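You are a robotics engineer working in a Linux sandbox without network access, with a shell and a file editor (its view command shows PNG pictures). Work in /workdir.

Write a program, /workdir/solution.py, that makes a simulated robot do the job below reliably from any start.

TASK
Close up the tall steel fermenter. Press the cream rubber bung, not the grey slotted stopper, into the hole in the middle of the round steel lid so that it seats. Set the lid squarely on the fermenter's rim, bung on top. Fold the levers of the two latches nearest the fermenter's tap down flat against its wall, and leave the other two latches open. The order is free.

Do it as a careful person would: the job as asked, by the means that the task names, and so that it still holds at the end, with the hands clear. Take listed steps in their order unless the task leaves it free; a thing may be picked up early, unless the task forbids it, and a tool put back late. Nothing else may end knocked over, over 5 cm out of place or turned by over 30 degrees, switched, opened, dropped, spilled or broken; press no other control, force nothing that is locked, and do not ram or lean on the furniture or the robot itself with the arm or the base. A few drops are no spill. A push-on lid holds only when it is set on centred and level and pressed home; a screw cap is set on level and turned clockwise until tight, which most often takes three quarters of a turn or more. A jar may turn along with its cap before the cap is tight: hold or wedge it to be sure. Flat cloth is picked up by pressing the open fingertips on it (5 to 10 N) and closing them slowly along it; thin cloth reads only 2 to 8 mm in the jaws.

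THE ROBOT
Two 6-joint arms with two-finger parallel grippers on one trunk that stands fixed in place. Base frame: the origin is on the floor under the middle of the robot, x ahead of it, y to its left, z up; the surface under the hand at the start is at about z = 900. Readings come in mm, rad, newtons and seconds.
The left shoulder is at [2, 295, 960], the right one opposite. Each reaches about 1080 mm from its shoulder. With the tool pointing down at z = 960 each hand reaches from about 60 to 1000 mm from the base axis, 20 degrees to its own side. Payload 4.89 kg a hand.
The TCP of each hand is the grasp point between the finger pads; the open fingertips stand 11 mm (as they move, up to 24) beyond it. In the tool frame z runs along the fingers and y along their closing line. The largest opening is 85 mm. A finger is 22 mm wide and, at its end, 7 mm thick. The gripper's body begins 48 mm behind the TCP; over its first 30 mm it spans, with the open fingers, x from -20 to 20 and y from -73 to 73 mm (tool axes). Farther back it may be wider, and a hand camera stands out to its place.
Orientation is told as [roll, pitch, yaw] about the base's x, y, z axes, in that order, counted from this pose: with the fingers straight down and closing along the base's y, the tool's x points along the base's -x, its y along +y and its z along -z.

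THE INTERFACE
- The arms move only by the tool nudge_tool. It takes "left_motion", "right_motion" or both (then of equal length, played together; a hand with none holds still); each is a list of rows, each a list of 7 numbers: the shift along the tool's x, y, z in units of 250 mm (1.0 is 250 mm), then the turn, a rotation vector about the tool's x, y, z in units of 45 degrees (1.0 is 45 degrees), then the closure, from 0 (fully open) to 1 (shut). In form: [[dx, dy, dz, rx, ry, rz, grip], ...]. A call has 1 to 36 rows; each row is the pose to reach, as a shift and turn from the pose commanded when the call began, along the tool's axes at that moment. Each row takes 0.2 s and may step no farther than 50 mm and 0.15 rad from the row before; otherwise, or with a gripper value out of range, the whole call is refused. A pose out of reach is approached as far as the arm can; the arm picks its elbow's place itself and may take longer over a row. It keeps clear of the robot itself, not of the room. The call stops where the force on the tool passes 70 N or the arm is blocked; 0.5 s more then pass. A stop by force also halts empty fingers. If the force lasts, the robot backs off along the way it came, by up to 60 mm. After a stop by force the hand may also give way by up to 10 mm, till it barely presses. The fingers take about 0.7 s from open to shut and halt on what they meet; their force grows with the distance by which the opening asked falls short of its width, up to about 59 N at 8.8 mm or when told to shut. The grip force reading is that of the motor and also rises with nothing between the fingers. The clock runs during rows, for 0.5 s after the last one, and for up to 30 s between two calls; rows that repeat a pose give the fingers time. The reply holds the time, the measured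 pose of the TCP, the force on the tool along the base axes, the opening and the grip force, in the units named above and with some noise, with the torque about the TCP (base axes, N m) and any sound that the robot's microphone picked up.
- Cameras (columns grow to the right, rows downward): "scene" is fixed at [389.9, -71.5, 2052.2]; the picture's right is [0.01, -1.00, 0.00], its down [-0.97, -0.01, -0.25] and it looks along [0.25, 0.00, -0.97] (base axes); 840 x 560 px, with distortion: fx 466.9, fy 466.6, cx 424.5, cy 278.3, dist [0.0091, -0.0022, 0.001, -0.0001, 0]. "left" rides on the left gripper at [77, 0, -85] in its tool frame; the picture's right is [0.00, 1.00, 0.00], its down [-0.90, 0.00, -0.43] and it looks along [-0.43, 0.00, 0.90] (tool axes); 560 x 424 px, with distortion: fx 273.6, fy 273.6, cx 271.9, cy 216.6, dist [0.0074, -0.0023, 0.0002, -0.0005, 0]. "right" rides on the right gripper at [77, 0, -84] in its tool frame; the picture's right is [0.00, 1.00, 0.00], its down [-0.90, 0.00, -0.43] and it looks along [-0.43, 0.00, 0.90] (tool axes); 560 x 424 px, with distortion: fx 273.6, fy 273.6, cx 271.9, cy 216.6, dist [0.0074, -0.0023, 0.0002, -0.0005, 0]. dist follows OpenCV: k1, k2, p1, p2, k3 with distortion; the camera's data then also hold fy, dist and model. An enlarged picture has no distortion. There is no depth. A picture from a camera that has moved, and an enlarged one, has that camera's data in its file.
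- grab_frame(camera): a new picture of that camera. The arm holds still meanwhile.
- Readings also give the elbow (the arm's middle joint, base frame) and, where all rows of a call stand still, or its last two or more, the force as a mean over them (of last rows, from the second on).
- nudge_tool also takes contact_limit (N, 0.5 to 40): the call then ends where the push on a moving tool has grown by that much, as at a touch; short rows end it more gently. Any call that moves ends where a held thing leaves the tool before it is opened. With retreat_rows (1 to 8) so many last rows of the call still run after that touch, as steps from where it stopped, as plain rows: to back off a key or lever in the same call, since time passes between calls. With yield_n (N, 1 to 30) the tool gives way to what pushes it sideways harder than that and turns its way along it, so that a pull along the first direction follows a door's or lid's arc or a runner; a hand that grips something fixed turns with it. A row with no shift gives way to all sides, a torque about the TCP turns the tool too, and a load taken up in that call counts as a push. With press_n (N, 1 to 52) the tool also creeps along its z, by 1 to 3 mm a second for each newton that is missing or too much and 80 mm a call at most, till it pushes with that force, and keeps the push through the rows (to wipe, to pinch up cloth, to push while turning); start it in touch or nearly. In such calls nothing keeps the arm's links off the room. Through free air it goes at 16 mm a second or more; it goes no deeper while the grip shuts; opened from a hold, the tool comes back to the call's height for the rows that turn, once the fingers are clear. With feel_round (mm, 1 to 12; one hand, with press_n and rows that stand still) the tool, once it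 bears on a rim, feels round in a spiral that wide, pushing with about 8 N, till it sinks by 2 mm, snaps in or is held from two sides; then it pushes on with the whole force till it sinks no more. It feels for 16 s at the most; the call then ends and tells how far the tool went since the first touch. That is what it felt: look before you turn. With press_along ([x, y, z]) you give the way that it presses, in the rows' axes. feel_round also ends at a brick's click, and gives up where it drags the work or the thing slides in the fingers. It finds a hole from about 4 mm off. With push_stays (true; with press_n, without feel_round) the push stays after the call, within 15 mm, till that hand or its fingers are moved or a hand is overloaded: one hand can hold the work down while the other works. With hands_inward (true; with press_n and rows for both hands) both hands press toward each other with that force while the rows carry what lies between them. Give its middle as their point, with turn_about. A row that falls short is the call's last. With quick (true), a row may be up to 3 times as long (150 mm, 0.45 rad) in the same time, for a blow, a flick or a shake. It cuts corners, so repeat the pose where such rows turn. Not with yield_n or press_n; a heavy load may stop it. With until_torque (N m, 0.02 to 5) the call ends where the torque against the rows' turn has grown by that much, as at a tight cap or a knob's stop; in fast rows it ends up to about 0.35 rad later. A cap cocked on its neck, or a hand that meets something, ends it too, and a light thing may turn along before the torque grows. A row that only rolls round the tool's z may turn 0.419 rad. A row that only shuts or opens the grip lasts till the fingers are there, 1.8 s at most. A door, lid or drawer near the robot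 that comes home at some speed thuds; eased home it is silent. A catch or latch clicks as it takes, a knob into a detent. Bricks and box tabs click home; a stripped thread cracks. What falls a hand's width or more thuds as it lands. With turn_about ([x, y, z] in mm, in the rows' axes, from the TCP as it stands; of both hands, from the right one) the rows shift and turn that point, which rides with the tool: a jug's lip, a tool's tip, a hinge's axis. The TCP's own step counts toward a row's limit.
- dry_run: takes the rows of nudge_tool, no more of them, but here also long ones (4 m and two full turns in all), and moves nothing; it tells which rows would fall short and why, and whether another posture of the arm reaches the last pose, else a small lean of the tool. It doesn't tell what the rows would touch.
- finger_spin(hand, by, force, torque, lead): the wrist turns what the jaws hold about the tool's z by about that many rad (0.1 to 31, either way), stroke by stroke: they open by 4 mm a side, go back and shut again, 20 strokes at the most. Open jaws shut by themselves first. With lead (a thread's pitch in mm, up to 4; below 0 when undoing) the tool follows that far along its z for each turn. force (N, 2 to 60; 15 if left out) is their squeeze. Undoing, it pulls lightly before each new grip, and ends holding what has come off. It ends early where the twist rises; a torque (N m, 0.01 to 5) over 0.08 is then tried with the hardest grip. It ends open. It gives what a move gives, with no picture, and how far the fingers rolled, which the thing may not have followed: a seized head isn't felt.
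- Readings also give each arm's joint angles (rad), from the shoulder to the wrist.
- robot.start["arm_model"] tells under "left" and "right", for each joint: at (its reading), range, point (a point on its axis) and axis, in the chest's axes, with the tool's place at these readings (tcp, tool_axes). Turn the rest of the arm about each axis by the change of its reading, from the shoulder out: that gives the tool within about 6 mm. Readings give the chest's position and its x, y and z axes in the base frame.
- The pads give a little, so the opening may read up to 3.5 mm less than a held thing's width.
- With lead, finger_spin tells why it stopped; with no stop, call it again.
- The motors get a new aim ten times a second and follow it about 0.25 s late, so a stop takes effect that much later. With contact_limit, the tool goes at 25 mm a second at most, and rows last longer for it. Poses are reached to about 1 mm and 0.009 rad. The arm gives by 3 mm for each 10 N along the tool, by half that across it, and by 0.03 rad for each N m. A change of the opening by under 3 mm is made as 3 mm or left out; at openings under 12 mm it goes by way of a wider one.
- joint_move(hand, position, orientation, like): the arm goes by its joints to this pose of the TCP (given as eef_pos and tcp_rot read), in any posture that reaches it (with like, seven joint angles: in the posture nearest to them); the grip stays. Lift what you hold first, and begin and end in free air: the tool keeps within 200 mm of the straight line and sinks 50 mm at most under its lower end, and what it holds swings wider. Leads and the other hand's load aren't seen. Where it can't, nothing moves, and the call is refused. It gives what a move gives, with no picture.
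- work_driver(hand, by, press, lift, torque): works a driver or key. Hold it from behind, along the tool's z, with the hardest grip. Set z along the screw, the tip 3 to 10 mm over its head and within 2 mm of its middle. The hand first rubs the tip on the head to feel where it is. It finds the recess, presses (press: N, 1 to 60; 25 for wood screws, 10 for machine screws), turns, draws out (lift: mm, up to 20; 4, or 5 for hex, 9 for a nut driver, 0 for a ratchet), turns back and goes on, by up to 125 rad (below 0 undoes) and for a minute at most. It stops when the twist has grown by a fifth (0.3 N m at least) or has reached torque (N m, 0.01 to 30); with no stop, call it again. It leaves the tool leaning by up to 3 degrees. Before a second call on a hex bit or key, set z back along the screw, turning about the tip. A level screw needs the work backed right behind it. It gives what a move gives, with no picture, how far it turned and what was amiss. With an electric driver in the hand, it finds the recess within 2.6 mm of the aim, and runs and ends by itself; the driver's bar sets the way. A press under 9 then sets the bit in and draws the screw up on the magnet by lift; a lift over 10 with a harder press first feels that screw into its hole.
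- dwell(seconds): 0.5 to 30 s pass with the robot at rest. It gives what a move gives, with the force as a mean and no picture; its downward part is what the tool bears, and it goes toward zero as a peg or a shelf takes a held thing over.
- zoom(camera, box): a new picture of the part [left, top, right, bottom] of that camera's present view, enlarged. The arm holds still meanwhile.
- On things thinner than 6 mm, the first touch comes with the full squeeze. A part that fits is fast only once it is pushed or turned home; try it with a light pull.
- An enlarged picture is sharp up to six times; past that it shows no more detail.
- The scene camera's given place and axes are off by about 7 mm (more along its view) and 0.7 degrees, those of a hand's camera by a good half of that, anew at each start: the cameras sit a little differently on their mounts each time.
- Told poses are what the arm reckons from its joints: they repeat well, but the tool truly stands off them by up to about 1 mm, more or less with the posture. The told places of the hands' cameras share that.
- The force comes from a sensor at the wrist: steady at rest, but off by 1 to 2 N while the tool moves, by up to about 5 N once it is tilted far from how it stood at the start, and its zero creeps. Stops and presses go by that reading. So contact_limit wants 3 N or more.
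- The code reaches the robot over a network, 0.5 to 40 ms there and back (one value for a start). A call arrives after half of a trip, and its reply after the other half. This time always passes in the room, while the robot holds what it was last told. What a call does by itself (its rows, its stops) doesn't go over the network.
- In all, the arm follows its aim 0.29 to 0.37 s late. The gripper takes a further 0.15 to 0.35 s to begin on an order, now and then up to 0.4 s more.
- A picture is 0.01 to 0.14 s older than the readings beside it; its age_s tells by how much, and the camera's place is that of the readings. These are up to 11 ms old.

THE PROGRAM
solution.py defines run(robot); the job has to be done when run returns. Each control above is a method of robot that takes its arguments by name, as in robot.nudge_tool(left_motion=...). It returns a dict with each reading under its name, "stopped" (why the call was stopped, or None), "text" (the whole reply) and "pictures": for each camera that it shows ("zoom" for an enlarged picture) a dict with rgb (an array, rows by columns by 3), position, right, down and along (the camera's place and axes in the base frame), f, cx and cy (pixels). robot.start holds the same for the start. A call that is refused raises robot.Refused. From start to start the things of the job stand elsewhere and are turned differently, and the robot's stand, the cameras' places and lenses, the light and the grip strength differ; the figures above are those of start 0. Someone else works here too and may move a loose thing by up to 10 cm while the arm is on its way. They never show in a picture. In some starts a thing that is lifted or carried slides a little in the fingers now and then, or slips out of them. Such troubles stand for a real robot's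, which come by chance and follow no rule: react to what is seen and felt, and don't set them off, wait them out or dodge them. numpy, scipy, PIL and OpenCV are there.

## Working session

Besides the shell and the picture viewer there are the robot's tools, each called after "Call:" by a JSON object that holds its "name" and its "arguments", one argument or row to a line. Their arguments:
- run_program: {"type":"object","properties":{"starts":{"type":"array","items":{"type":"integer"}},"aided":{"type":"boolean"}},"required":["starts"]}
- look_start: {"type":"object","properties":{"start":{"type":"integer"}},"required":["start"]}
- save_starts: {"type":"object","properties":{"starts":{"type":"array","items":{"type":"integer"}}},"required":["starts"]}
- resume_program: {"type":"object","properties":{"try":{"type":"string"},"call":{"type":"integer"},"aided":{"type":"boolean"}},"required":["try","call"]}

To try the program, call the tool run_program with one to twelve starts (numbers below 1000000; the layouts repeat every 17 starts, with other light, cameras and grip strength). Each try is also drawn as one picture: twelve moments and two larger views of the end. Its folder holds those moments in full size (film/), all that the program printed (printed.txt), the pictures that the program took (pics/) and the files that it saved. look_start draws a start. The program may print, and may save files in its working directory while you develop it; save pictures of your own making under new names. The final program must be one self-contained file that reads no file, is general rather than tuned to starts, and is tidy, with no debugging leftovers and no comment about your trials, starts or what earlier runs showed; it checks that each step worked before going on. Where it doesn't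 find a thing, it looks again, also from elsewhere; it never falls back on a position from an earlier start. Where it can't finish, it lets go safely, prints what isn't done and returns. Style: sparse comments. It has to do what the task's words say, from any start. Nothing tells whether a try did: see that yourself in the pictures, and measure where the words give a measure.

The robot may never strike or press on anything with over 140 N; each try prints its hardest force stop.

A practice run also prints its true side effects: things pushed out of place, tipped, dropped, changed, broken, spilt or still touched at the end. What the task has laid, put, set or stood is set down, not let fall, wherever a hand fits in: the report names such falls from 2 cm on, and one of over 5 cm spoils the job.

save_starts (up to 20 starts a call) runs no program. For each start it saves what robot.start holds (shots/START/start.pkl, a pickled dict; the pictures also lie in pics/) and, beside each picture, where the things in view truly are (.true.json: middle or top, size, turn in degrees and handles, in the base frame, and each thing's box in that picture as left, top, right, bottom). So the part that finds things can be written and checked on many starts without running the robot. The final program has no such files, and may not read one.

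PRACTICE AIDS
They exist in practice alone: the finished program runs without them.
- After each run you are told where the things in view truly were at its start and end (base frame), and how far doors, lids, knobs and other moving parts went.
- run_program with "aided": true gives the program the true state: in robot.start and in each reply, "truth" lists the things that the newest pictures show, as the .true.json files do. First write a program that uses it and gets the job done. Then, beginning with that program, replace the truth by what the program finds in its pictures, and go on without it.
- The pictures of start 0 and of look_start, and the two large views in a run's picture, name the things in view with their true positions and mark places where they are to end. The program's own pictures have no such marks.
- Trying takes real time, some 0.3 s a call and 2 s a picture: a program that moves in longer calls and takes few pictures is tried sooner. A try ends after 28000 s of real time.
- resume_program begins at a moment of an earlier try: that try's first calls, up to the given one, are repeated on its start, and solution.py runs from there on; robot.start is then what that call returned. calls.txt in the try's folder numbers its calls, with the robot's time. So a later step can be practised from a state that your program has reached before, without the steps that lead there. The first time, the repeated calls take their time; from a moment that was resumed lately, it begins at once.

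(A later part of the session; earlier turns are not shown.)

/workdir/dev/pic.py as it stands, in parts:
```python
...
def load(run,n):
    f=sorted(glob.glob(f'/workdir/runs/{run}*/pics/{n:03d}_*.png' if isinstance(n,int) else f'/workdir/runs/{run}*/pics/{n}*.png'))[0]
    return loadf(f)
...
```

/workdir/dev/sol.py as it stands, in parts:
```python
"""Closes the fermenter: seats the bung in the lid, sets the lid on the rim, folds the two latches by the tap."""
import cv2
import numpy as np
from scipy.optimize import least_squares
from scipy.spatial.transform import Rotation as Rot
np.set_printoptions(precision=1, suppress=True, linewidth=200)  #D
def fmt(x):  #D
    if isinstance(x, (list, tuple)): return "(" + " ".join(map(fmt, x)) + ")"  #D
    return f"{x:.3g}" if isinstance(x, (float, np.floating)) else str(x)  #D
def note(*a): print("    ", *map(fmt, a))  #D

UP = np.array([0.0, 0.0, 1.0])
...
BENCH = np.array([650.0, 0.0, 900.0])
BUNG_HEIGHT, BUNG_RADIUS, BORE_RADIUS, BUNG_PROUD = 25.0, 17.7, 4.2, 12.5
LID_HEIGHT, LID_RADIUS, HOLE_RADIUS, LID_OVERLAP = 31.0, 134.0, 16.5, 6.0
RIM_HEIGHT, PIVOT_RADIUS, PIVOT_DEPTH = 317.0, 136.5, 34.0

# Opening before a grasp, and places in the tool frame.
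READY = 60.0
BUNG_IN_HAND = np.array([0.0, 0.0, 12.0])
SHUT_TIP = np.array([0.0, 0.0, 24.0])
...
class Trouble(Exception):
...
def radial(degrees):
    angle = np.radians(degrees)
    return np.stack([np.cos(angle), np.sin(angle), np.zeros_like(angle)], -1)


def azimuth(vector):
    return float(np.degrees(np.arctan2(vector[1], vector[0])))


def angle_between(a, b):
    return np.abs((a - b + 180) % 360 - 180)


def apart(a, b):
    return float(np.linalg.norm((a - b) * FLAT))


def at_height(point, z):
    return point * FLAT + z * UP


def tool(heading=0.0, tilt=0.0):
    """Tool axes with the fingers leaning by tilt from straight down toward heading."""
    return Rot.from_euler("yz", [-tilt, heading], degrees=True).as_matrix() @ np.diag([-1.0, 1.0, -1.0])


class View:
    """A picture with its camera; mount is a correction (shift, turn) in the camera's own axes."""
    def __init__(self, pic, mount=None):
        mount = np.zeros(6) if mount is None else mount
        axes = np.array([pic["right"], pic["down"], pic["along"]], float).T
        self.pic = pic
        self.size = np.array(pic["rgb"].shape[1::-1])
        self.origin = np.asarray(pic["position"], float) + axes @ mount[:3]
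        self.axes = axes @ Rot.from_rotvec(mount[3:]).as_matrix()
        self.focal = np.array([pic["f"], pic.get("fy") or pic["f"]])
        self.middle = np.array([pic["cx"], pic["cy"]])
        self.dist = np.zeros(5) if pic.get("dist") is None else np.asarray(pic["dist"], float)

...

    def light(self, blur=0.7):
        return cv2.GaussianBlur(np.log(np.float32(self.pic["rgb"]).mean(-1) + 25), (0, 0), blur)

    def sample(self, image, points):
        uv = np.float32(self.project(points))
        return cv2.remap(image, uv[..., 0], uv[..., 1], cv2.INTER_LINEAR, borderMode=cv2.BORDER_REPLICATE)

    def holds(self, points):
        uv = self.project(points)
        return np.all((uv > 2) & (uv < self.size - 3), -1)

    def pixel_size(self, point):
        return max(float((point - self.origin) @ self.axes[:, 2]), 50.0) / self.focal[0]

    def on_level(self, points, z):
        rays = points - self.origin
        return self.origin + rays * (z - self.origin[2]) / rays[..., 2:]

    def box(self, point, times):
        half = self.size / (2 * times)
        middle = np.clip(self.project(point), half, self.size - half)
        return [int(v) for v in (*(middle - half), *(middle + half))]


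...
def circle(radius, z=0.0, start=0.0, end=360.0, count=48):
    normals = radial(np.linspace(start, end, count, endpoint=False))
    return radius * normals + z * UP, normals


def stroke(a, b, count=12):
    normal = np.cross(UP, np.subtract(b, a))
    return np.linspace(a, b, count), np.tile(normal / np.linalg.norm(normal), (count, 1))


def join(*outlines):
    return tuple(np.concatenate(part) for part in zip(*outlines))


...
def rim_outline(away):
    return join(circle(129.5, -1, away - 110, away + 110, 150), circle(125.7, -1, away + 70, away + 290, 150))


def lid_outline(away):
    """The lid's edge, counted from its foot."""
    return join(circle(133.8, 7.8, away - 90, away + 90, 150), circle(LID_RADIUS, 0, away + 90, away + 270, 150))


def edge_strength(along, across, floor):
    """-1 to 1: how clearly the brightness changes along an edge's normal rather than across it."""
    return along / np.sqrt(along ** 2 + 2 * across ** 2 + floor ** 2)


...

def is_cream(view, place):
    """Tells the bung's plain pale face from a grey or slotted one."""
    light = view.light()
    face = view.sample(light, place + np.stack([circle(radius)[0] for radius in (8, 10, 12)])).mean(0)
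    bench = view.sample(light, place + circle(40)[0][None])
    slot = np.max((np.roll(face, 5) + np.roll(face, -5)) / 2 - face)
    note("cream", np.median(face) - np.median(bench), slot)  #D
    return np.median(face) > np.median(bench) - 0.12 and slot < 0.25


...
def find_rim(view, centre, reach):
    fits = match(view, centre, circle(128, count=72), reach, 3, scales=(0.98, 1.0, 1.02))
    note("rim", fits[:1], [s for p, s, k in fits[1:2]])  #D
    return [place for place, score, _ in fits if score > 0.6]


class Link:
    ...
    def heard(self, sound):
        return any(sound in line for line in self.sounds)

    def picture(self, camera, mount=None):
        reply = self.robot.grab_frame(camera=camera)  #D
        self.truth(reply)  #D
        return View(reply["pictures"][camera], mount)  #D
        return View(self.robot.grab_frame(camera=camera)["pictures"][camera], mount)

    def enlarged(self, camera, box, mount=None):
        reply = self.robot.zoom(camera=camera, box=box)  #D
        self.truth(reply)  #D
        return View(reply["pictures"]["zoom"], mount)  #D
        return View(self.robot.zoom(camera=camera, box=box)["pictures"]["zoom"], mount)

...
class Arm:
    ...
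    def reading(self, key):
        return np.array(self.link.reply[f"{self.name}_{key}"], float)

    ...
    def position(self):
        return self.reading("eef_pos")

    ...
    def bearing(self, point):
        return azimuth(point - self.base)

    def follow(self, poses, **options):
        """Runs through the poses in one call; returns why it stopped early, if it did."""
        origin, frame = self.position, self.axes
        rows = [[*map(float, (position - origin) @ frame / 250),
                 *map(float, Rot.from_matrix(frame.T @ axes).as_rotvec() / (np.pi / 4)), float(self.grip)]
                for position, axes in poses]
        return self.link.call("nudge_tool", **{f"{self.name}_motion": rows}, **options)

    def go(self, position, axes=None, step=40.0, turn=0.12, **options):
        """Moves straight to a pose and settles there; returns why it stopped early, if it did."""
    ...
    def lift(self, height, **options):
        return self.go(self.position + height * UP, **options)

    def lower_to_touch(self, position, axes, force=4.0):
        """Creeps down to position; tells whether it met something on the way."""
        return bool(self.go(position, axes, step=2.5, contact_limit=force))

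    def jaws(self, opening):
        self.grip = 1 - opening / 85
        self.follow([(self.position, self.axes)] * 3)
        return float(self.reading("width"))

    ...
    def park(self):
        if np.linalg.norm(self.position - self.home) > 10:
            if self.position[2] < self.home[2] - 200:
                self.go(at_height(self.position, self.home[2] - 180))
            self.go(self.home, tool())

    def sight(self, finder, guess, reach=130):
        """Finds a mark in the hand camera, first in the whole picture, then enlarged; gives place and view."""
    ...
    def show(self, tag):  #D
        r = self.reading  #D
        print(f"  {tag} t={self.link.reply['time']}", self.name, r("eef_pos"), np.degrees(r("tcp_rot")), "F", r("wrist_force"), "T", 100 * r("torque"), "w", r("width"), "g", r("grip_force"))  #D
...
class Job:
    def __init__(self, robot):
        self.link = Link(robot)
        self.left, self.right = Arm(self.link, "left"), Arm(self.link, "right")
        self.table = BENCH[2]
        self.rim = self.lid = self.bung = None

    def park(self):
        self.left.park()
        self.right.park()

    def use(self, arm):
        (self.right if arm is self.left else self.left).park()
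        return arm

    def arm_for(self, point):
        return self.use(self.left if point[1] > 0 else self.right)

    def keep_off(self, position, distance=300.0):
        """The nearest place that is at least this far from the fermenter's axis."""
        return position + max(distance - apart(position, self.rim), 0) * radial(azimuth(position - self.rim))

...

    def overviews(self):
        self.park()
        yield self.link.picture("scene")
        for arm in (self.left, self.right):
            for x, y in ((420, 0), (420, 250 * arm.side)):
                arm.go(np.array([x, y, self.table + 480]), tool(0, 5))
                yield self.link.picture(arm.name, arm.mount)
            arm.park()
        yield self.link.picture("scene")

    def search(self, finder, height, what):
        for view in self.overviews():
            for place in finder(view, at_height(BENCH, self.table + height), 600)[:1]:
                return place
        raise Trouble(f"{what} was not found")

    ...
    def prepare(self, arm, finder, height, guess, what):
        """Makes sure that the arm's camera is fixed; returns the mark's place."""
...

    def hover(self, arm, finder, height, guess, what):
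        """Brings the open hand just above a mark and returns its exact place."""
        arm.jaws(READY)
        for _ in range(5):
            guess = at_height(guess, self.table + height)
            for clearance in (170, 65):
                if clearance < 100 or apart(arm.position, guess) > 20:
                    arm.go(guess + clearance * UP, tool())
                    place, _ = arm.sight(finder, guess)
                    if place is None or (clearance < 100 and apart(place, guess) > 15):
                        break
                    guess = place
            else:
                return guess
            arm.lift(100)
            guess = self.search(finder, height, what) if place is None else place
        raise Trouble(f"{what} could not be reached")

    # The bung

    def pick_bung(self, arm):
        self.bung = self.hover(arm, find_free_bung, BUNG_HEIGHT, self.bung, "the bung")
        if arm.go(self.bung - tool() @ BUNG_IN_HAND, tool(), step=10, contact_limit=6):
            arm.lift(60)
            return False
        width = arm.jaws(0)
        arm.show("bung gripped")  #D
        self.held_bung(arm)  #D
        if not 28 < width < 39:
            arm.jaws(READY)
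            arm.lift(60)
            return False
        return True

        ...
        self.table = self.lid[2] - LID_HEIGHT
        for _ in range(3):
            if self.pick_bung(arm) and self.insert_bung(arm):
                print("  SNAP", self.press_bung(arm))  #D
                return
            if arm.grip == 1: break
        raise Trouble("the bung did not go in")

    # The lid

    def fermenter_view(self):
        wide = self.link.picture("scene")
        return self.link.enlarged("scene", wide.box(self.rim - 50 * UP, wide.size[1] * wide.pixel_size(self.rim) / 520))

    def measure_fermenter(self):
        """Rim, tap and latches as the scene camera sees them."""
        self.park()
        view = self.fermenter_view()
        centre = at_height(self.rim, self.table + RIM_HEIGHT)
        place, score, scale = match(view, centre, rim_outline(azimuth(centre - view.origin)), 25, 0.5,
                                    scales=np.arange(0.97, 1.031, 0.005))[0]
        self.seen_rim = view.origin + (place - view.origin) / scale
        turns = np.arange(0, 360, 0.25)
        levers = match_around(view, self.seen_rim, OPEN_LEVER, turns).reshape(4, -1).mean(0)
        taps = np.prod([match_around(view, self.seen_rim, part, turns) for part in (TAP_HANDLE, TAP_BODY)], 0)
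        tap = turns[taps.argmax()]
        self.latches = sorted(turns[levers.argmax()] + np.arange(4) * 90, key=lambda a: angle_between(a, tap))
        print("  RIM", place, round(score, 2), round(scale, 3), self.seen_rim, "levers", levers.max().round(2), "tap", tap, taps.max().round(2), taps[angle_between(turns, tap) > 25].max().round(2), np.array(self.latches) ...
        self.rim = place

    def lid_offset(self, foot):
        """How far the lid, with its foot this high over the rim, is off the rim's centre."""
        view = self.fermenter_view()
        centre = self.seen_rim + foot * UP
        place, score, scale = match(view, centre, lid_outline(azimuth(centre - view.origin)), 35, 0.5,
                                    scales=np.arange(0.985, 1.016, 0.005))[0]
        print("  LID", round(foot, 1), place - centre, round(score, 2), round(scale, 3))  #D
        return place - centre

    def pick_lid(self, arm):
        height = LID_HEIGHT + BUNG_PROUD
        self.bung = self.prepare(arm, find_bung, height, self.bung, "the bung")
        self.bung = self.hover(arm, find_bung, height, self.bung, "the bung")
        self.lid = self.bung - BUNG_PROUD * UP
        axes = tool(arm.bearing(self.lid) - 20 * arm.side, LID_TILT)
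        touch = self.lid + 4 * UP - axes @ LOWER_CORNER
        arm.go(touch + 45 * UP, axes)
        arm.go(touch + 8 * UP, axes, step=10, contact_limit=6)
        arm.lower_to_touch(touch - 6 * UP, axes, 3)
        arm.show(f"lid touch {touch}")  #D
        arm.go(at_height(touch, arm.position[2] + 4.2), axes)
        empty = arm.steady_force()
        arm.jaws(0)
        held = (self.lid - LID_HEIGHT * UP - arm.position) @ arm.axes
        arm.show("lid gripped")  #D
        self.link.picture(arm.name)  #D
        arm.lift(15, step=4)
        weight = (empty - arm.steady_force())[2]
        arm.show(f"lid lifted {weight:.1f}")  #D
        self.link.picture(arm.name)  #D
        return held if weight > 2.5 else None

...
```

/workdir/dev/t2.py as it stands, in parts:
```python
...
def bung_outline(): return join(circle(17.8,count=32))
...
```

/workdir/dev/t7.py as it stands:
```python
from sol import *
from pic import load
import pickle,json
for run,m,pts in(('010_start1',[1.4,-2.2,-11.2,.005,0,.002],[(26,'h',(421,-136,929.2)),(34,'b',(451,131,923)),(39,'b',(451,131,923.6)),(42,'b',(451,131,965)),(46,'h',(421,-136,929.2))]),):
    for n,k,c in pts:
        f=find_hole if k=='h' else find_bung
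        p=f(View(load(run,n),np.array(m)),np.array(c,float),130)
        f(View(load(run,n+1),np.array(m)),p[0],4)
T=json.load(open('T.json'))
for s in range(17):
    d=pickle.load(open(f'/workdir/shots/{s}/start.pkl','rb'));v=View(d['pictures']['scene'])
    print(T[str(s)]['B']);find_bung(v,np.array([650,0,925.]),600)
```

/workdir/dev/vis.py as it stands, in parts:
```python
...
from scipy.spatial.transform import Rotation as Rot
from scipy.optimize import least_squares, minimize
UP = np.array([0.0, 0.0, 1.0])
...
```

```bash
cd /workdir/dev; python3 - <<'EOF'
s=open('sol.py').read()
def sub(a,b,new):
    global s
    i=s.index(a);j=s.index(b,i);s=s[:i]+new+s[j:]
s=s.replace("import least_squares","import least_squares, minimize")
sub("BUNG_HEIGHT, BUNG_RADIUS","RIM_HEIGHT, PIVOT","""BUNG_HEIGHT, WIDE_RADIUS, NARROW_RADIUS, BORE_RADIUS = 25.0, 17.7, 15.3, 4.2
LID_HEIGHT, LID_RADIUS, LID_OVERLAP = 31.0, 135.3, 6.0
HOLE_HEIGHT, HOLE_RADIUS, RESTING_HEIGHT, SEATED_HEIGHT = 29.2, 16.5, 43.8, 42.6
""")
s=s.replace("READY = 60.0","READY, LIGHT_GRIP = 60.0, 32.0").replace("# Opening before a grasp, and places in the tool frame.","# Openings of the jaws, and places in the tool frame.")
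s=s.replace("circle(133.8, 7.8,","circle(LID_RADIUS, 7.8,")
s=s.replace("        self.pic = pic\n","        self.pic, self.blurred = pic, {}\n")
sub("    def light(self","    def sample",'''    def light(self, blur=0.7):
        """The picture's log brightness, blurred by about so many pixels."""
        blur = max(round(blur, 1), 0.7)
        if blur not in self.blurred:
            self.blurred[blur] = cv2.GaussianBlur(np.log(np.float32(self.pic["rgb"]).mean(-1) + 25), (0, 0), blur)
        return self.blurred[blur]

''')
s=s.replace('''def at_height(point, z):''','''def unit(vector):
    return vector / (np.linalg.norm(vector, axis=-1, keepdims=True) + 1e-9)


def directions(count):
    """Unit vectors spread evenly over the sphere."""
    z = np.linspace(1, -1, count)[:, None]
    return radial(137.508 * np.arange(count)) * np.sqrt(1 - z ** 2) + z * UP


def at_height(point, z):''')
sub("def stroke(","def join(",'''def curve(points):
    return points, unit(np.cross(UP, np.gradient(points, axis=0)))


def stroke(a, b, count=12):
    return curve(np.linspace(a, b, count))


def scaled(outline, scales):
    return [(outline[0] * scale, outline[1]) for scale in scales]


''')
sub("def edge_strength(","def is_cream(",'''def bung_outline(view, centre, axis):
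    """The edges that a camera sees of a bung whose narrow end points along axis."""
    eye = view.origin - centre
    u = unit(eye - (eye @ axis) * axis)
    v = np.cross(axis, u)
    taper = (WIDE_RADIUS - NARROW_RADIUS) / BUNG_HEIGHT
    side = np.arccos(np.clip((HOLE_RADIUS - taper * (eye @ axis)) / max(eye @ u, 1e-6), -1, 1))

    def arc(end, radius, span, count):
        angles = np.linspace(-span, span, count)[:, None]
        return end * BUNG_HEIGHT / 2 * axis + radius * (np.cos(angles) * u + np.sin(angles) * v)

    edges, tips = [], []
    for end, radius in ((-1, WIDE_RADIUS), (1, NARROW_RADIUS)):
        if end * (eye @ axis) > BUNG_HEIGHT / 2:
            edges += [arc(end, radius, 3.05, 36), arc(end, BORE_RADIUS, 2.9, 12)]
        elif side > 0.3:
            edges.append(arc(end, radius, 0.95 * side, 18))
        tips.append(arc(end, radius, side, 2))
    if abs(unit(eye) @ axis) < 0.95:
        edges += [np.linspace(a, b, 10)[1:-1] for a, b in zip(*tips)]
    return join(*(curve(view.on_level(centre + edge, centre[2]) - centre) for edge in edges))


def edge_strength(along, across, floor):
    """-1 to 1: how clearly the brightness changes along an edge's normal rather than across it."""
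    return along / np.sqrt(along ** 2 + 2 * across ** 2 + floor ** 2)


def match(view, centre, outlines, reach, grid, dark=False, floor=0.06):
    """Slides outlines over the level of centre; gives place, score and outline number of the best fits."""
    flats = [(view.on_level(centre + points, centre[2]) - centre)[:, :2] for points, _ in outlines]
    span = int(np.ceil(reach / grid))
    size = 2 * span + 1
    half = span + int(max(np.abs(flat).max() for flat in flats) / grid) + 4
    steps = np.arange(-half, half + 1) * grid
    plane = centre + np.stack(np.broadcast_arrays(steps[:, None], steps[None, :], 0.0), -1)
    pixel = view.pixel_size(centre)
    seen = view.holds(plane) * max(pixel, grid) / grid
    gx, gy = (np.float32(g * seen) for g in np.gradient(view.sample(view.light(0.8 * grid / pixel), plane)))

    @lru_cache(maxsize=None)
    def strengths(direction):
        nx, ny, _ = radial(direction).tolist()
        strength = edge_strength(gx * nx + gy * ny, gx * ny - gy * nx, floor)
        return strength if dark else np.abs(strength)

    best, which = np.full((size, size), -1.0, np.float32), np.zeros((size, size), int)
    for number, (flat, (_, normals)) in enumerate(zip(flats, outlines)):
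        bins = np.rint(np.degrees(np.arctan2(normals[:, 1], normals[:, 0])) / 7.5) * 7.5 % (360 if dark else 180)
        corners = np.rint(flat / grid).astype(int) + half - span
        score = sum(strengths(b)[i:i + size, j:j + size] for (i, j), b in zip(corners, bins)) / len(flat)
        which[score > best] = number
        best = np.maximum(best, score)
    padded = np.pad(best, 1, mode="edge")
    peaks = np.argwhere(best >= cv2.dilate(best, np.ones((9, 9))))
    fits = []
    for i, j in peaks[np.argsort(-best[tuple(peaks.T)])[:12]]:
        di, dj = (0.5 * (high - low) / max(2 * mid - low - high, 1e-6)
                  for low, mid, high in (padded[i:i + 3, j + 1], padded[i + 1, j:j + 3]))
        fits.append((centre + grid * np.array([i - span + di, j - span + dj, 0]), float(best[i, j]), which[i, j]))
    return fits


def edge_score(view, points, normals, step, floor=0.06):
    """Mean edge strength along each row of points, judged over step mm."""
    light = view.light(0.7 * step / view.pixel_size(points[0, 0]))
    along, across = ((view.sample(light, points + step * way) - view.sample(light, points - step * way)) / 2
                     for way in (normals, np.cross(UP, normals)))
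    return np.abs(edge_strength(along, across, floor)).mean(-1)


def match_around(view, centre, outline, azimuths):
    """Scores an outline at each of these turns about the upright through centre."""
    turns = Rot.from_euler("z", -np.reshape(azimuths, (-1, 1)), degrees=True).as_matrix()
    return edge_score(view, centre + outline[0] @ turns, outline[1] @ turns, view.pixel_size(centre))


def grid_for(view, centre, reach):
    return max(0.6 * view.pixel_size(centre), reach / 500, 0.25)


# Each finder gives places on the level of centre, likeliest first.

def find_hole(view, centre, reach):
    fine = reach < 10
    outlines = scaled(circle(HOLE_RADIUS, count=64 if fine else 24),
                      np.arange(0.92, 1.09, 0.01) if fine else (0.97, 1.02))
    fits = match(view, centre, outlines, reach, grid_for(view, centre, reach) * (1 if fine else 1.4), True, 0.15)
    note("hole", reach, fits[:1], [s for p, s, k in fits[1:2]])  #D
    return [place for place, score, _ in fits if score > 0.7]


def find_bung(view, centre, reach):
    """Finds the wide face of an upright bung."""
    fine = reach < 10
    grid = grid_for(view, centre, reach)
    bores = scaled(circle(BORE_RADIUS, count=48 if fine else 12), np.arange(0.9, 1.16, 0.05) if fine else (1.0,))
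    tops = scaled(circle(WIDE_RADIUS), np.arange(0.94, 1.07, 0.01 if fine else 0.03))
    fits = []
    for bore, bore_score, _ in match(view, centre, bores, reach, grid, True, 0.15 if grid > 1 else 0.03):
        top, top_score, _ = match(view, bore, tops, 1.2, min(grid, 0.6), floor=0.02)[0]
        fits.append((bore_score * top_score, (bore + top) / 2))
        fits[-1] += (_,)  #D
    fits.sort(key=lambda fit: -fit[0])
    note("bung", reach, fits[:1], [f[0] for f in fits[1:2]])  #D
    return [fit[1] for fit in fits if fit[0] > 0.4]


def find_tumbled(view, centre, reach):
    """Finds the middle of a bung that lies any way up."""
    if reach < 10:
        reach, grid = 10, 0.7
    else:
        grid = max(reach / 250, 1.0)
    outlines = [bung_outline(view, centre, axis) for axis in directions(300)]
    fits = match(view, centre, outlines, reach, grid, floor=0.02)
    note("tumbled", reach, [(p, s, directions(300)[k]) for p, s, k in fits[:1]], [(p, s) for p, s, k in fits[1:4]])  #D
    return [place for place, score, _ in fits if score > 0.5]


def fit_bung(sights):
    """Middle, axis and score of the bung that best explains several (place, view) sights of it."""
    rays = [unit(place - view.origin) for place, view in sights]
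    across = [np.eye(3) - np.outer(ray, ray) for ray in rays]
    middle = np.linalg.solve(sum(across), sum(a @ place for a, (place, _) in zip(across, sights)))

    def cost(x, step):
        outlines = [(view, bung_outline(view, x[:3], unit(x[3:]))) for _, view in sights]
        return -np.mean([edge_score(view, x[:3] + points[None], normals[None], step, 0.02)
                         for view, (points, normals) in outlines])

    def refine(x, step):
        simplex = np.vstack([x, x + 1.5 * step * np.eye(6)])
        return minimize(cost, x, (step,), "Nelder-Mead", options=dict(initial_simplex=simplex, maxfev=200)).x

    axes = sorted(20 * directions(300), key=lambda axis: cost(np.r_[middle, axis], 1.5))[:3]
    fits = [refine(refine(np.r_[middle, sign * axis], 1.2), 0.5) for axis in axes for sign in (1, -1)]
    best = min(fits, key=lambda x: cost(x, 0.5))
    note("fit", middle, [(x[:3], 100 * unit(x[3:]), -cost(x, 0.5)) for x in fits])  #D
    return best[:3], unit(best[3:]), -cost(best, 0.5)


''')
s=s.replace("import cv2\n","from functools import lru_cache\n\nimport cv2\n",1)
s=s.replace("match(view, centre, circle(128, count=72), reach, 3, scales=(0.98, 1.0, 1.02))","match(view, centre, scaled(circle(128, count=72), (0.98, 1.0, 1.02)), reach, 3)")
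sub("        place, score, scale = match(view, centre, rim_outline","        turns = np.arange(0, 360",'''        scales = np.arange(0.97, 1.031, 0.005)
        place, score, number = match(view, centre, scaled(rim_outline(azimuth(centre - view.origin)), scales), 25, 0.5)[0]
        scale = scales[number]
        self.seen_rim = view.origin + (place - view.origin) / scale
''')
sub("        place, score, scale = match(view, centre, lid_outline",'        print("  LID"','''        outlines = scaled(lid_outline(azimuth(centre - view.origin)), np.arange(0.99, 1.011, 0.005))
        place, score, scale = match(view, centre, outlines, 35, 0.5)[0]
''')
sub("    def pick_bung(","    # The lid",'''    def free_spot(self):
        """A place on the bench where the bung can be put down."""
        away = radial(azimuth(self.spot - self.lid))
        return at_height(self.spot + max(LID_RADIUS + 50 - apart(self.spot, self.lid), 0) * away, self.table)

    def holds_bung(self, arm):
        return 1.5 < arm.reading("grip_force") and 27 < arm.reading("width") < 39

    def put_down(self, arm, axes, middle):
        """Sets the held bung, whose middle is at this place in the tool frame, on the bench."""
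        self.bung = self.free_spot()
        target = self.bung - axes @ middle
        clear = max(arm.position[2], target[2] + LID_HEIGHT + 30)
        if not (arm.go(at_height(arm.position, clear), step=15)
                or arm.go(at_height(target, clear), axes, step=20, turn=0.1)):
            arm.lower_to_touch(target + 10 * UP, axes, 3)
        arm.show("put down")  #D
        self.bung = arm.position + arm.axes @ middle
        arm.jaws(READY)
        arm.lift(70)

    def study_bung(self, arm):
        """Finds the middle and axis of a bung that has got away."""
        level = self.table + BUNG_HEIGHT
        for overview in self.overviews(self.bung):
            guess = at_height(self.bung, level)
            for place in find_tumbled(overview, guess, 250)[:3]:
                sights = []
                for heading, lean in ((0, 0), (-75, -40), (75, -40), (0, 25)):
                    axes = tool(heading)
                    arm.go(self.keep_off(place - axes @ [lean, 0, 150], 280), axes)
                    seen, view = arm.sight(find_tumbled, place, 50)
                    if seen is not None:
                        sights.append((seen, view))
                        place = seen
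                    elif not sights:
                        break
                if len(sights) >= 3:
                    middle, axis, score = fit_bung(sights)
                    print("  STUDY", middle, axis * 100, np.degrees(np.arccos(-axis[2])).round(), round(score, 2))  #D
                    if score > 0.55:
                        return middle, axis
        raise Trouble("the bung was lost")

    def right_bung(self, arm, middle, axis):
        """Takes a tumbled bung and puts it down upright, or on its side if it stood on its head."""
        lean = np.degrees(np.arccos(np.clip(-axis[2], -1, 1)))
        heading = -90.0 * arm.side
        if lean > 135:
            take, leave = tool(heading, 40), tool(heading, -50)
        else:
            way = azimuth(axis) if lean > 10 else azimuth(middle - self.lid)
            sign = 1 if angle_between(way, arm.bearing(middle)) < 90 else -1
            take = tool(way if sign > 0 else way + 180)
            leave = tool(heading, -sign * min(lean, 55 if sign > 0 else 45))
        held = np.array([0.0, 0.0, 14.0])
        arm.jaws(READY)
        arm.go(middle - take @ held + 100 * UP)
        arm.go(middle - take @ held + 60 * UP, take)
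        if arm.go(middle - take @ held, take, step=5, contact_limit=4):
            arm.lift(5)
        held = (middle - arm.position) @ arm.axes
        arm.jaws(LIGHT_GRIP - 2)
        arm.show("tumbled gripped")  #D
        self.link.picture(arm.name)  #D
        if self.holds_bung(arm):
            self.put_down(arm, leave, held)
        else:
            arm.jaws(READY)
            arm.lift(70)

    def recover_bung(self, arm):
        """Gets a stray bung to stand upright; tells whether it sits in the hole."""
        for _ in range(6):
            arm.jaws(READY)
            middle, axis = self.study_bung(arm)
            self.bung = middle
            height = middle[2] + BUNG_HEIGHT / 2 - self.table
            if axis[2] < -0.985 and abs(height - BUNG_HEIGHT) < 4:
                return False
            if axis[2] < -0.985 and abs(height - RESTING_HEIGHT) < 3 and apart(middle, self.lid) < 15:
                return True
            self.right_bung(arm, middle, axis)
        raise Trouble("the bung would not stand upright")

    def pick_bung(self, arm):
        top = self.hover(arm, find_free_bung, BUNG_HEIGHT, self.bung)
        if top is None:
            return False
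        self.bung = top
        if not arm.go(top - tool() @ BUNG_IN_HAND, tool(), step=10, contact_limit=6):
            arm.jaws(LIGHT_GRIP)
            arm.show("bung gripped")  #D
            if self.holds_bung(arm):
                return True
            arm.jaws(READY)
        arm.lift(60)
        return False

    def held_bung(self, arm):
        """The place of the held bung's top in the tool frame."""
        place, _ = arm.sight(find_bung, arm.position + arm.axes @ BUNG_IN_HAND, 15)
        print("  held", None if place is None else (place - arm.position) @ arm.axes)  #D
        return None if place is None else (place - arm.position) @ arm.axes

    def carry_to_hole(self, arm, carry):
        """Brings the held bung to where the hand camera has the hole in clear view; tells whether it sees it."""
        for offset in ([45, 0, 0], [45, 0, 0], [-20, 0, 50], [45, 0, 0], [45, 0, 0]):
            if arm.go(at_height(self.lid, carry) + offset, tool(), step=20) or not self.holds_bung(arm):
                return False
            hole, _ = arm.sight(find_hole, self.lid)
            if hole is not None:
                moved, self.lid = apart(hole, self.lid), hole
                if moved < 15 and offset[2] == 0:
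                    return True
        return False

    def insert_bung(self, arm):
        carry = self.table + LID_HEIGHT + BUNG_HEIGHT + BUNG_IN_HAND[2] + 8
        arm.go(at_height(arm.position, carry), tool(), step=15)
        arm.show("bung lifted")  #D
        self.mischief(arm)  #D
        for aside in ((0, 0, 0), (1.2, 0, 0), (-1.2, 0, 0), (0, 1.2, 0), (0, -1.2, 0)):
            held = self.held_bung(arm) if self.holds_bung(arm) and self.carry_to_hole(arm, carry) else None
            arm.show("bung carried")  #D
            if held is None:
                break
            seat = at_height(self.lid, self.table + RESTING_HEIGHT) + aside - tool() @ held
            if arm.go(at_height(seat, carry - 1), tool(), step=15) or arm.go(at_height(seat, carry - 3), tool()):
                break
            arm.show("above hole")  #D
            self.held_bung(arm)  #D
            arm.lower_to_touch(seat - 1.5 * UP, tool(), 3)
            arm.show(f"inserted {seat}")  #D
            if arm.position[2] < seat[2] + 5 and self.holds_bung(arm):
                arm.jaws(READY)
                arm.lift(45)
                self.bung = self.lid
                return True
            arm.go(at_height(arm.position, carry), tool())
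        self.bung = arm.position
        if self.holds_bung(arm):
            self.put_down(arm, tool(), BUNG_IN_HAND + BUNG_HEIGHT / 2 * UP)
            self.lid = self.search(find_hole, HOLE_HEIGHT, "the lid")
        return False

    def mischief(self, arm):  #D
        if not MISCHIEF or getattr(self, "dropped", 0): return  #D
        self.dropped = 1  #D
        rng = np.random.default_rng(int(abs(arm.mount.sum()) * 1e6))  #D
        spot = self.lid + rng.uniform(20, 190) * radial(azimuth(self.spot - self.lid) + rng.uniform(-70, 70))  #D
        arm.go(at_height(spot, arm.position[2] + 5 + 15 * (MISCHIEF > 1)), tool(rng.uniform(-90, 90), rng.uniform(-60, -35) * (MISCHIEF > 1)))  #D
        arm.jaws(READY); arm.lift(30); arm.go(arm.position, tool())  #D
  #D
    def press_bung(self, arm):
        """Presses the bung that rests in the hole home; tells whether it snapped in."""
        top = self.hover(arm, find_bung, RESTING_HEIGHT, self.bung)
        if top is None:
            return None
        self.bung = top
        arm.jaws(0)
        touch = top - tool() @ SHUT_TIP
        arm.go(touch + 8 * UP, tool(), step=15, contact_limit=6)
        touched = arm.lower_to_touch(touch - 5 * UP, tool())
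        arm.show(f"touch {touch}")  #D
        if not touched or arm.position[2] > touch[2] + 3:
            arm.lift(40)
            return None
        self.link.sounds.clear()
        for force in (30, 35, 40, 45, 48):  #D
            arm.follow([(arm.position, tool())] * 6, press_n=force)  #D
            if self.link.heard("snap"): print("  SNAPPED AT", force); break  #D
        arm.follow([(arm.position, tool())] * 8, press_n=52)
        arm.show("pressed")  #D
        arm.go(touch + 30 * UP, tool())
        return self.link.heard("snap")

    def seat_bung(self):
        self.lid = self.search(find_hole, HOLE_HEIGHT, "the lid")
        self.spot = self.bung = self.search(find_free_bung, BUNG_HEIGHT, "the bung")
        arm = self.arm_for(self.bung)
        self.lid = self.prepare(arm, find_hole, HOLE_HEIGHT, self.lid, "the lid")
        self.table = self.lid[2] - HOLE_HEIGHT
        in_hole = False
        for _ in range(6):
            if in_hole or self.pick_bung(arm) and self.insert_bung(arm):
                if self.press_bung(arm) is not None:
                    return
            in_hole = self.recover_bung(arm)
        raise Trouble("the bung did not go in")

''')
sub("    def overviews(","    def search(",'''    def overviews(self, close_on=None):
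        """Views of the bench: from the scene camera, then from the hands."""
        self.park()
        wide = self.link.picture("scene")
        if close_on is not None:
            yield self.link.enlarged("scene", wide.box(close_on, wide.size[1] * wide.pixel_size(close_on) / 450))
        yield wide
        for arm in (self.left, self.right):
            self.use(arm)
            for y in (0, 250 * arm.side):
                arm.go(np.array([420, y, self.table + 480]), tool(0, 5))
                yield self.link.picture(arm.name, arm.mount)
        self.park()
        yield self.link.picture("scene")

''')
sub("    def hover(","    # The bung",'''    def hover(self, arm, finder, height, guess):
        """Brings the open hand just above a mark; returns its exact place, or None if it isn't there."""
        arm.jaws(READY)
        guess = at_height(guess, self.table + height)
        clearance = 65 if apart(arm.position, guess) < 20 else 170
        for _ in range(6):
            arm.go(self.keep_off(guess + clearance * UP, 260), tool())
            place, _ = arm.sight(finder, guess)
            if place is None and clearance > 100:
                return None
            if place is not None and clearance < 100 and apart(place, guess) < 15:
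                return place
            clearance, guess = (170, guess) if place is None else (65, place)
        return None

''')
s=s.replace('''        height = LID_HEIGHT + BUNG_PROUD
        self.bung = self.prepare(arm, find_bung, height, self.bung, "the bung")
        self.bung = self.hover(arm, find_bung, height, self.bung, "the bung")
        self.lid = self.bung - BUNG_PROUD * UP
''','''        self.bung = self.prepare(arm, find_bung, SEATED_HEIGHT, self.bung, "the bung")
        self.bung = self.hover(arm, find_bung, SEATED_HEIGHT, self.bung)
        self.lid = at_height(self.bung, self.table + LID_HEIGHT)
''')
s=s.replace("self.rim = self.lid = self.bung = None","self.rim = self.lid = self.bung = self.spot = None")
s=s.replace("def fmt(x):  #D","MISCHIEF = 0  #D\ndef fmt(x):  #D")
open('sol.py','w').write(s)
EOF
cat > build.sh <<'EOF'
#!/bin/bash
# build.sh d [mischief] [stop] : debugging build (prints go to log.txt);  build.sh f : final build
cd /workdir/dev
if [ "$1" = d ]; then
  { sed "s/^MISCHIEF = 0/MISCHIEF = ${2:-0}/" sol.py; cat <<'PY'


import builtins
_log = open("log.txt", "w")
def print(*a):
    builtins.print(*a, file=_log, flush=True)
    if str(a[0]).startswith(("Not done", "  STOP", "  SHORT", "!")): builtins.print(*a)
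PY
  [ -n "$3" ] && echo "Job.set_lid = Job.close_latches = lambda self: None"
  } > ../solution.py
else grep -v '#D$' sol.py > ../solution.py; fi
python3 -m py_compile ../solution.py && rm -rf ../__pycache__
EOF
cat > t8.py <<'EOF'
from sol import *
from pic import load
import time
t=time.time()
v=View(load('012_start10',51));find_tumbled(v,np.array([510,-50,925.]),250);print(time.time()-t)
v=View(load('013_start5','*scene'));t=time.time()
m=np.array([1.4,-2.2,-11.2,.005,0,.002])
S=[]
for n in (31,34):
    p=find_tumbled(View(load('010_start1',n),m),np.array([450,130,925.]),50)
    v=View(load('010_start1',n+1),m);S.append((find_tumbled(v,p[0],4)[0],v));print(time.time()-t)
print(fit_bung(S),time.time()-t)
EOF
python3 t8.py; python3 t7.py | tail -12
```

```text
     tumbled 250 (([546.1 -30.1 925. ] 0.878 [1. 0. 0.])) (([573.  -36.4 925. ] 0.86) ([734.   56.2 925. ] 0.858) ([567.  -38.1 925. ] 0.857))
2.6095268726348877
     tumbled 50 (([448.4 130.1 925. ] 0.9 [-0.3  0.1  0.9])) (([459.2 144.2 925. ] 0.682) ([444.4 163.7 925. ] 0.562) ([474.7 144.8 925. ] 0.542))
     tumbled 10 (([447.  132.9 925. ] 0.819 [ 0.2  0.1 -1. ])) (([443.7 132.4 925. ] 0.8) ([451.8 120.6 925. ] 0.601))
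0.4839649200439453
     tumbled 50 (([448.6 130.8 925. ] 0.905 [-0.5  0.   0.9])) (([496.7  89.4 925. ] 0.696) ([494.  174.5 925. ] 0.655) ([459.5 144.  925. ] 0.643))
     tumbled 10 (([445.6 131.7 925. ] 0.841 [-0.2 -0.   1. ])) ()
0.9705154895782471
     fit [450.1 132.  915.8] (([452.6 130.2 910.6] [ 13.7  -5.6 -98.9] 0.858) ([449.2 130.9 922.8] [-39.5   8.   91.5] 0.66) ([449.5 131.  921.6] [-35.6   7.4  93.2] 0.657) ([452.5 131.2 909.7] [ 16.9   0.7 -98.6] 0.849) ([451.6 130.9 910.3] [  7.2  -1.2 -99.7] 0.905) ([449.6 131.  921.3] [-35.5   8.1  93.2] 0.649))
(array([451.6, 130.9, 910.3]), array([ 0.1, -0. , -1. ]), np.float32(0.9048952)) 4.211664199829102
[500.0, 130.0, 925]
     bung 600 ((0.903 [520.8 123.8 925. ] 1)) (0.565)
[550.0, 180.0, 925]
     bung 600 ((0.857 [526.8 180.  925. ] 1)) (0.622)
[500.0, 180.0, 925]
     bung 600 ((0.785 [507.6 183.6 925. ] 1)) (0.389)
[500.0, 180.0, 925]
     bung 600 ((0.801 [501.5 178.8 925. ] 0)) (0.588)
[550.0, 230.0, 925]
     bung 600 ((0.897 [569.1 221.7 925. ] 2)) (0.682)
[500.0, 230.0, 925]
     bung 600 ((0.548 [ 843.8 -490.5  925. ] 2)) (0.545)
```

```bash
cd /workdir/dev; ./build.sh d 2 stop; cat >> ../solution.py <<'EOF'
def _study(self, arm):
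    views = self.overviews(self.bung); next(views)
    c = np.array(self.link.seen["drilled bung"][0])
    for _ in range(2):
        arm.go(c + 200 * UP, tool()); self.link.picture(arm.name)
        c = np.array(self.link.seen["drilled bung"][0])
    for heading, lean in ((0, 0), (-75, -40), (75, -40), (0, 25)):
        axes = tool(heading)
        arm.go(self.keep_off(c + [5, -6, 0] - axes @ [lean, 0, 160], 280), axes)
        w = self.link.picture(arm.name, arm.mount); self.link.enlarged(arm.name, w.box(c, 4))
    import json
    json.dump(dict(mount=list(arm.mount), truth=self.link.seen["drilled bung"], guess=list(self.bung), table=self.table), open("case.json", "w"))
    raise Trouble(f"case {self.link.seen['drilled bung']}")
Job.study_bung = _study
EOF
```

```text
(no output)
```

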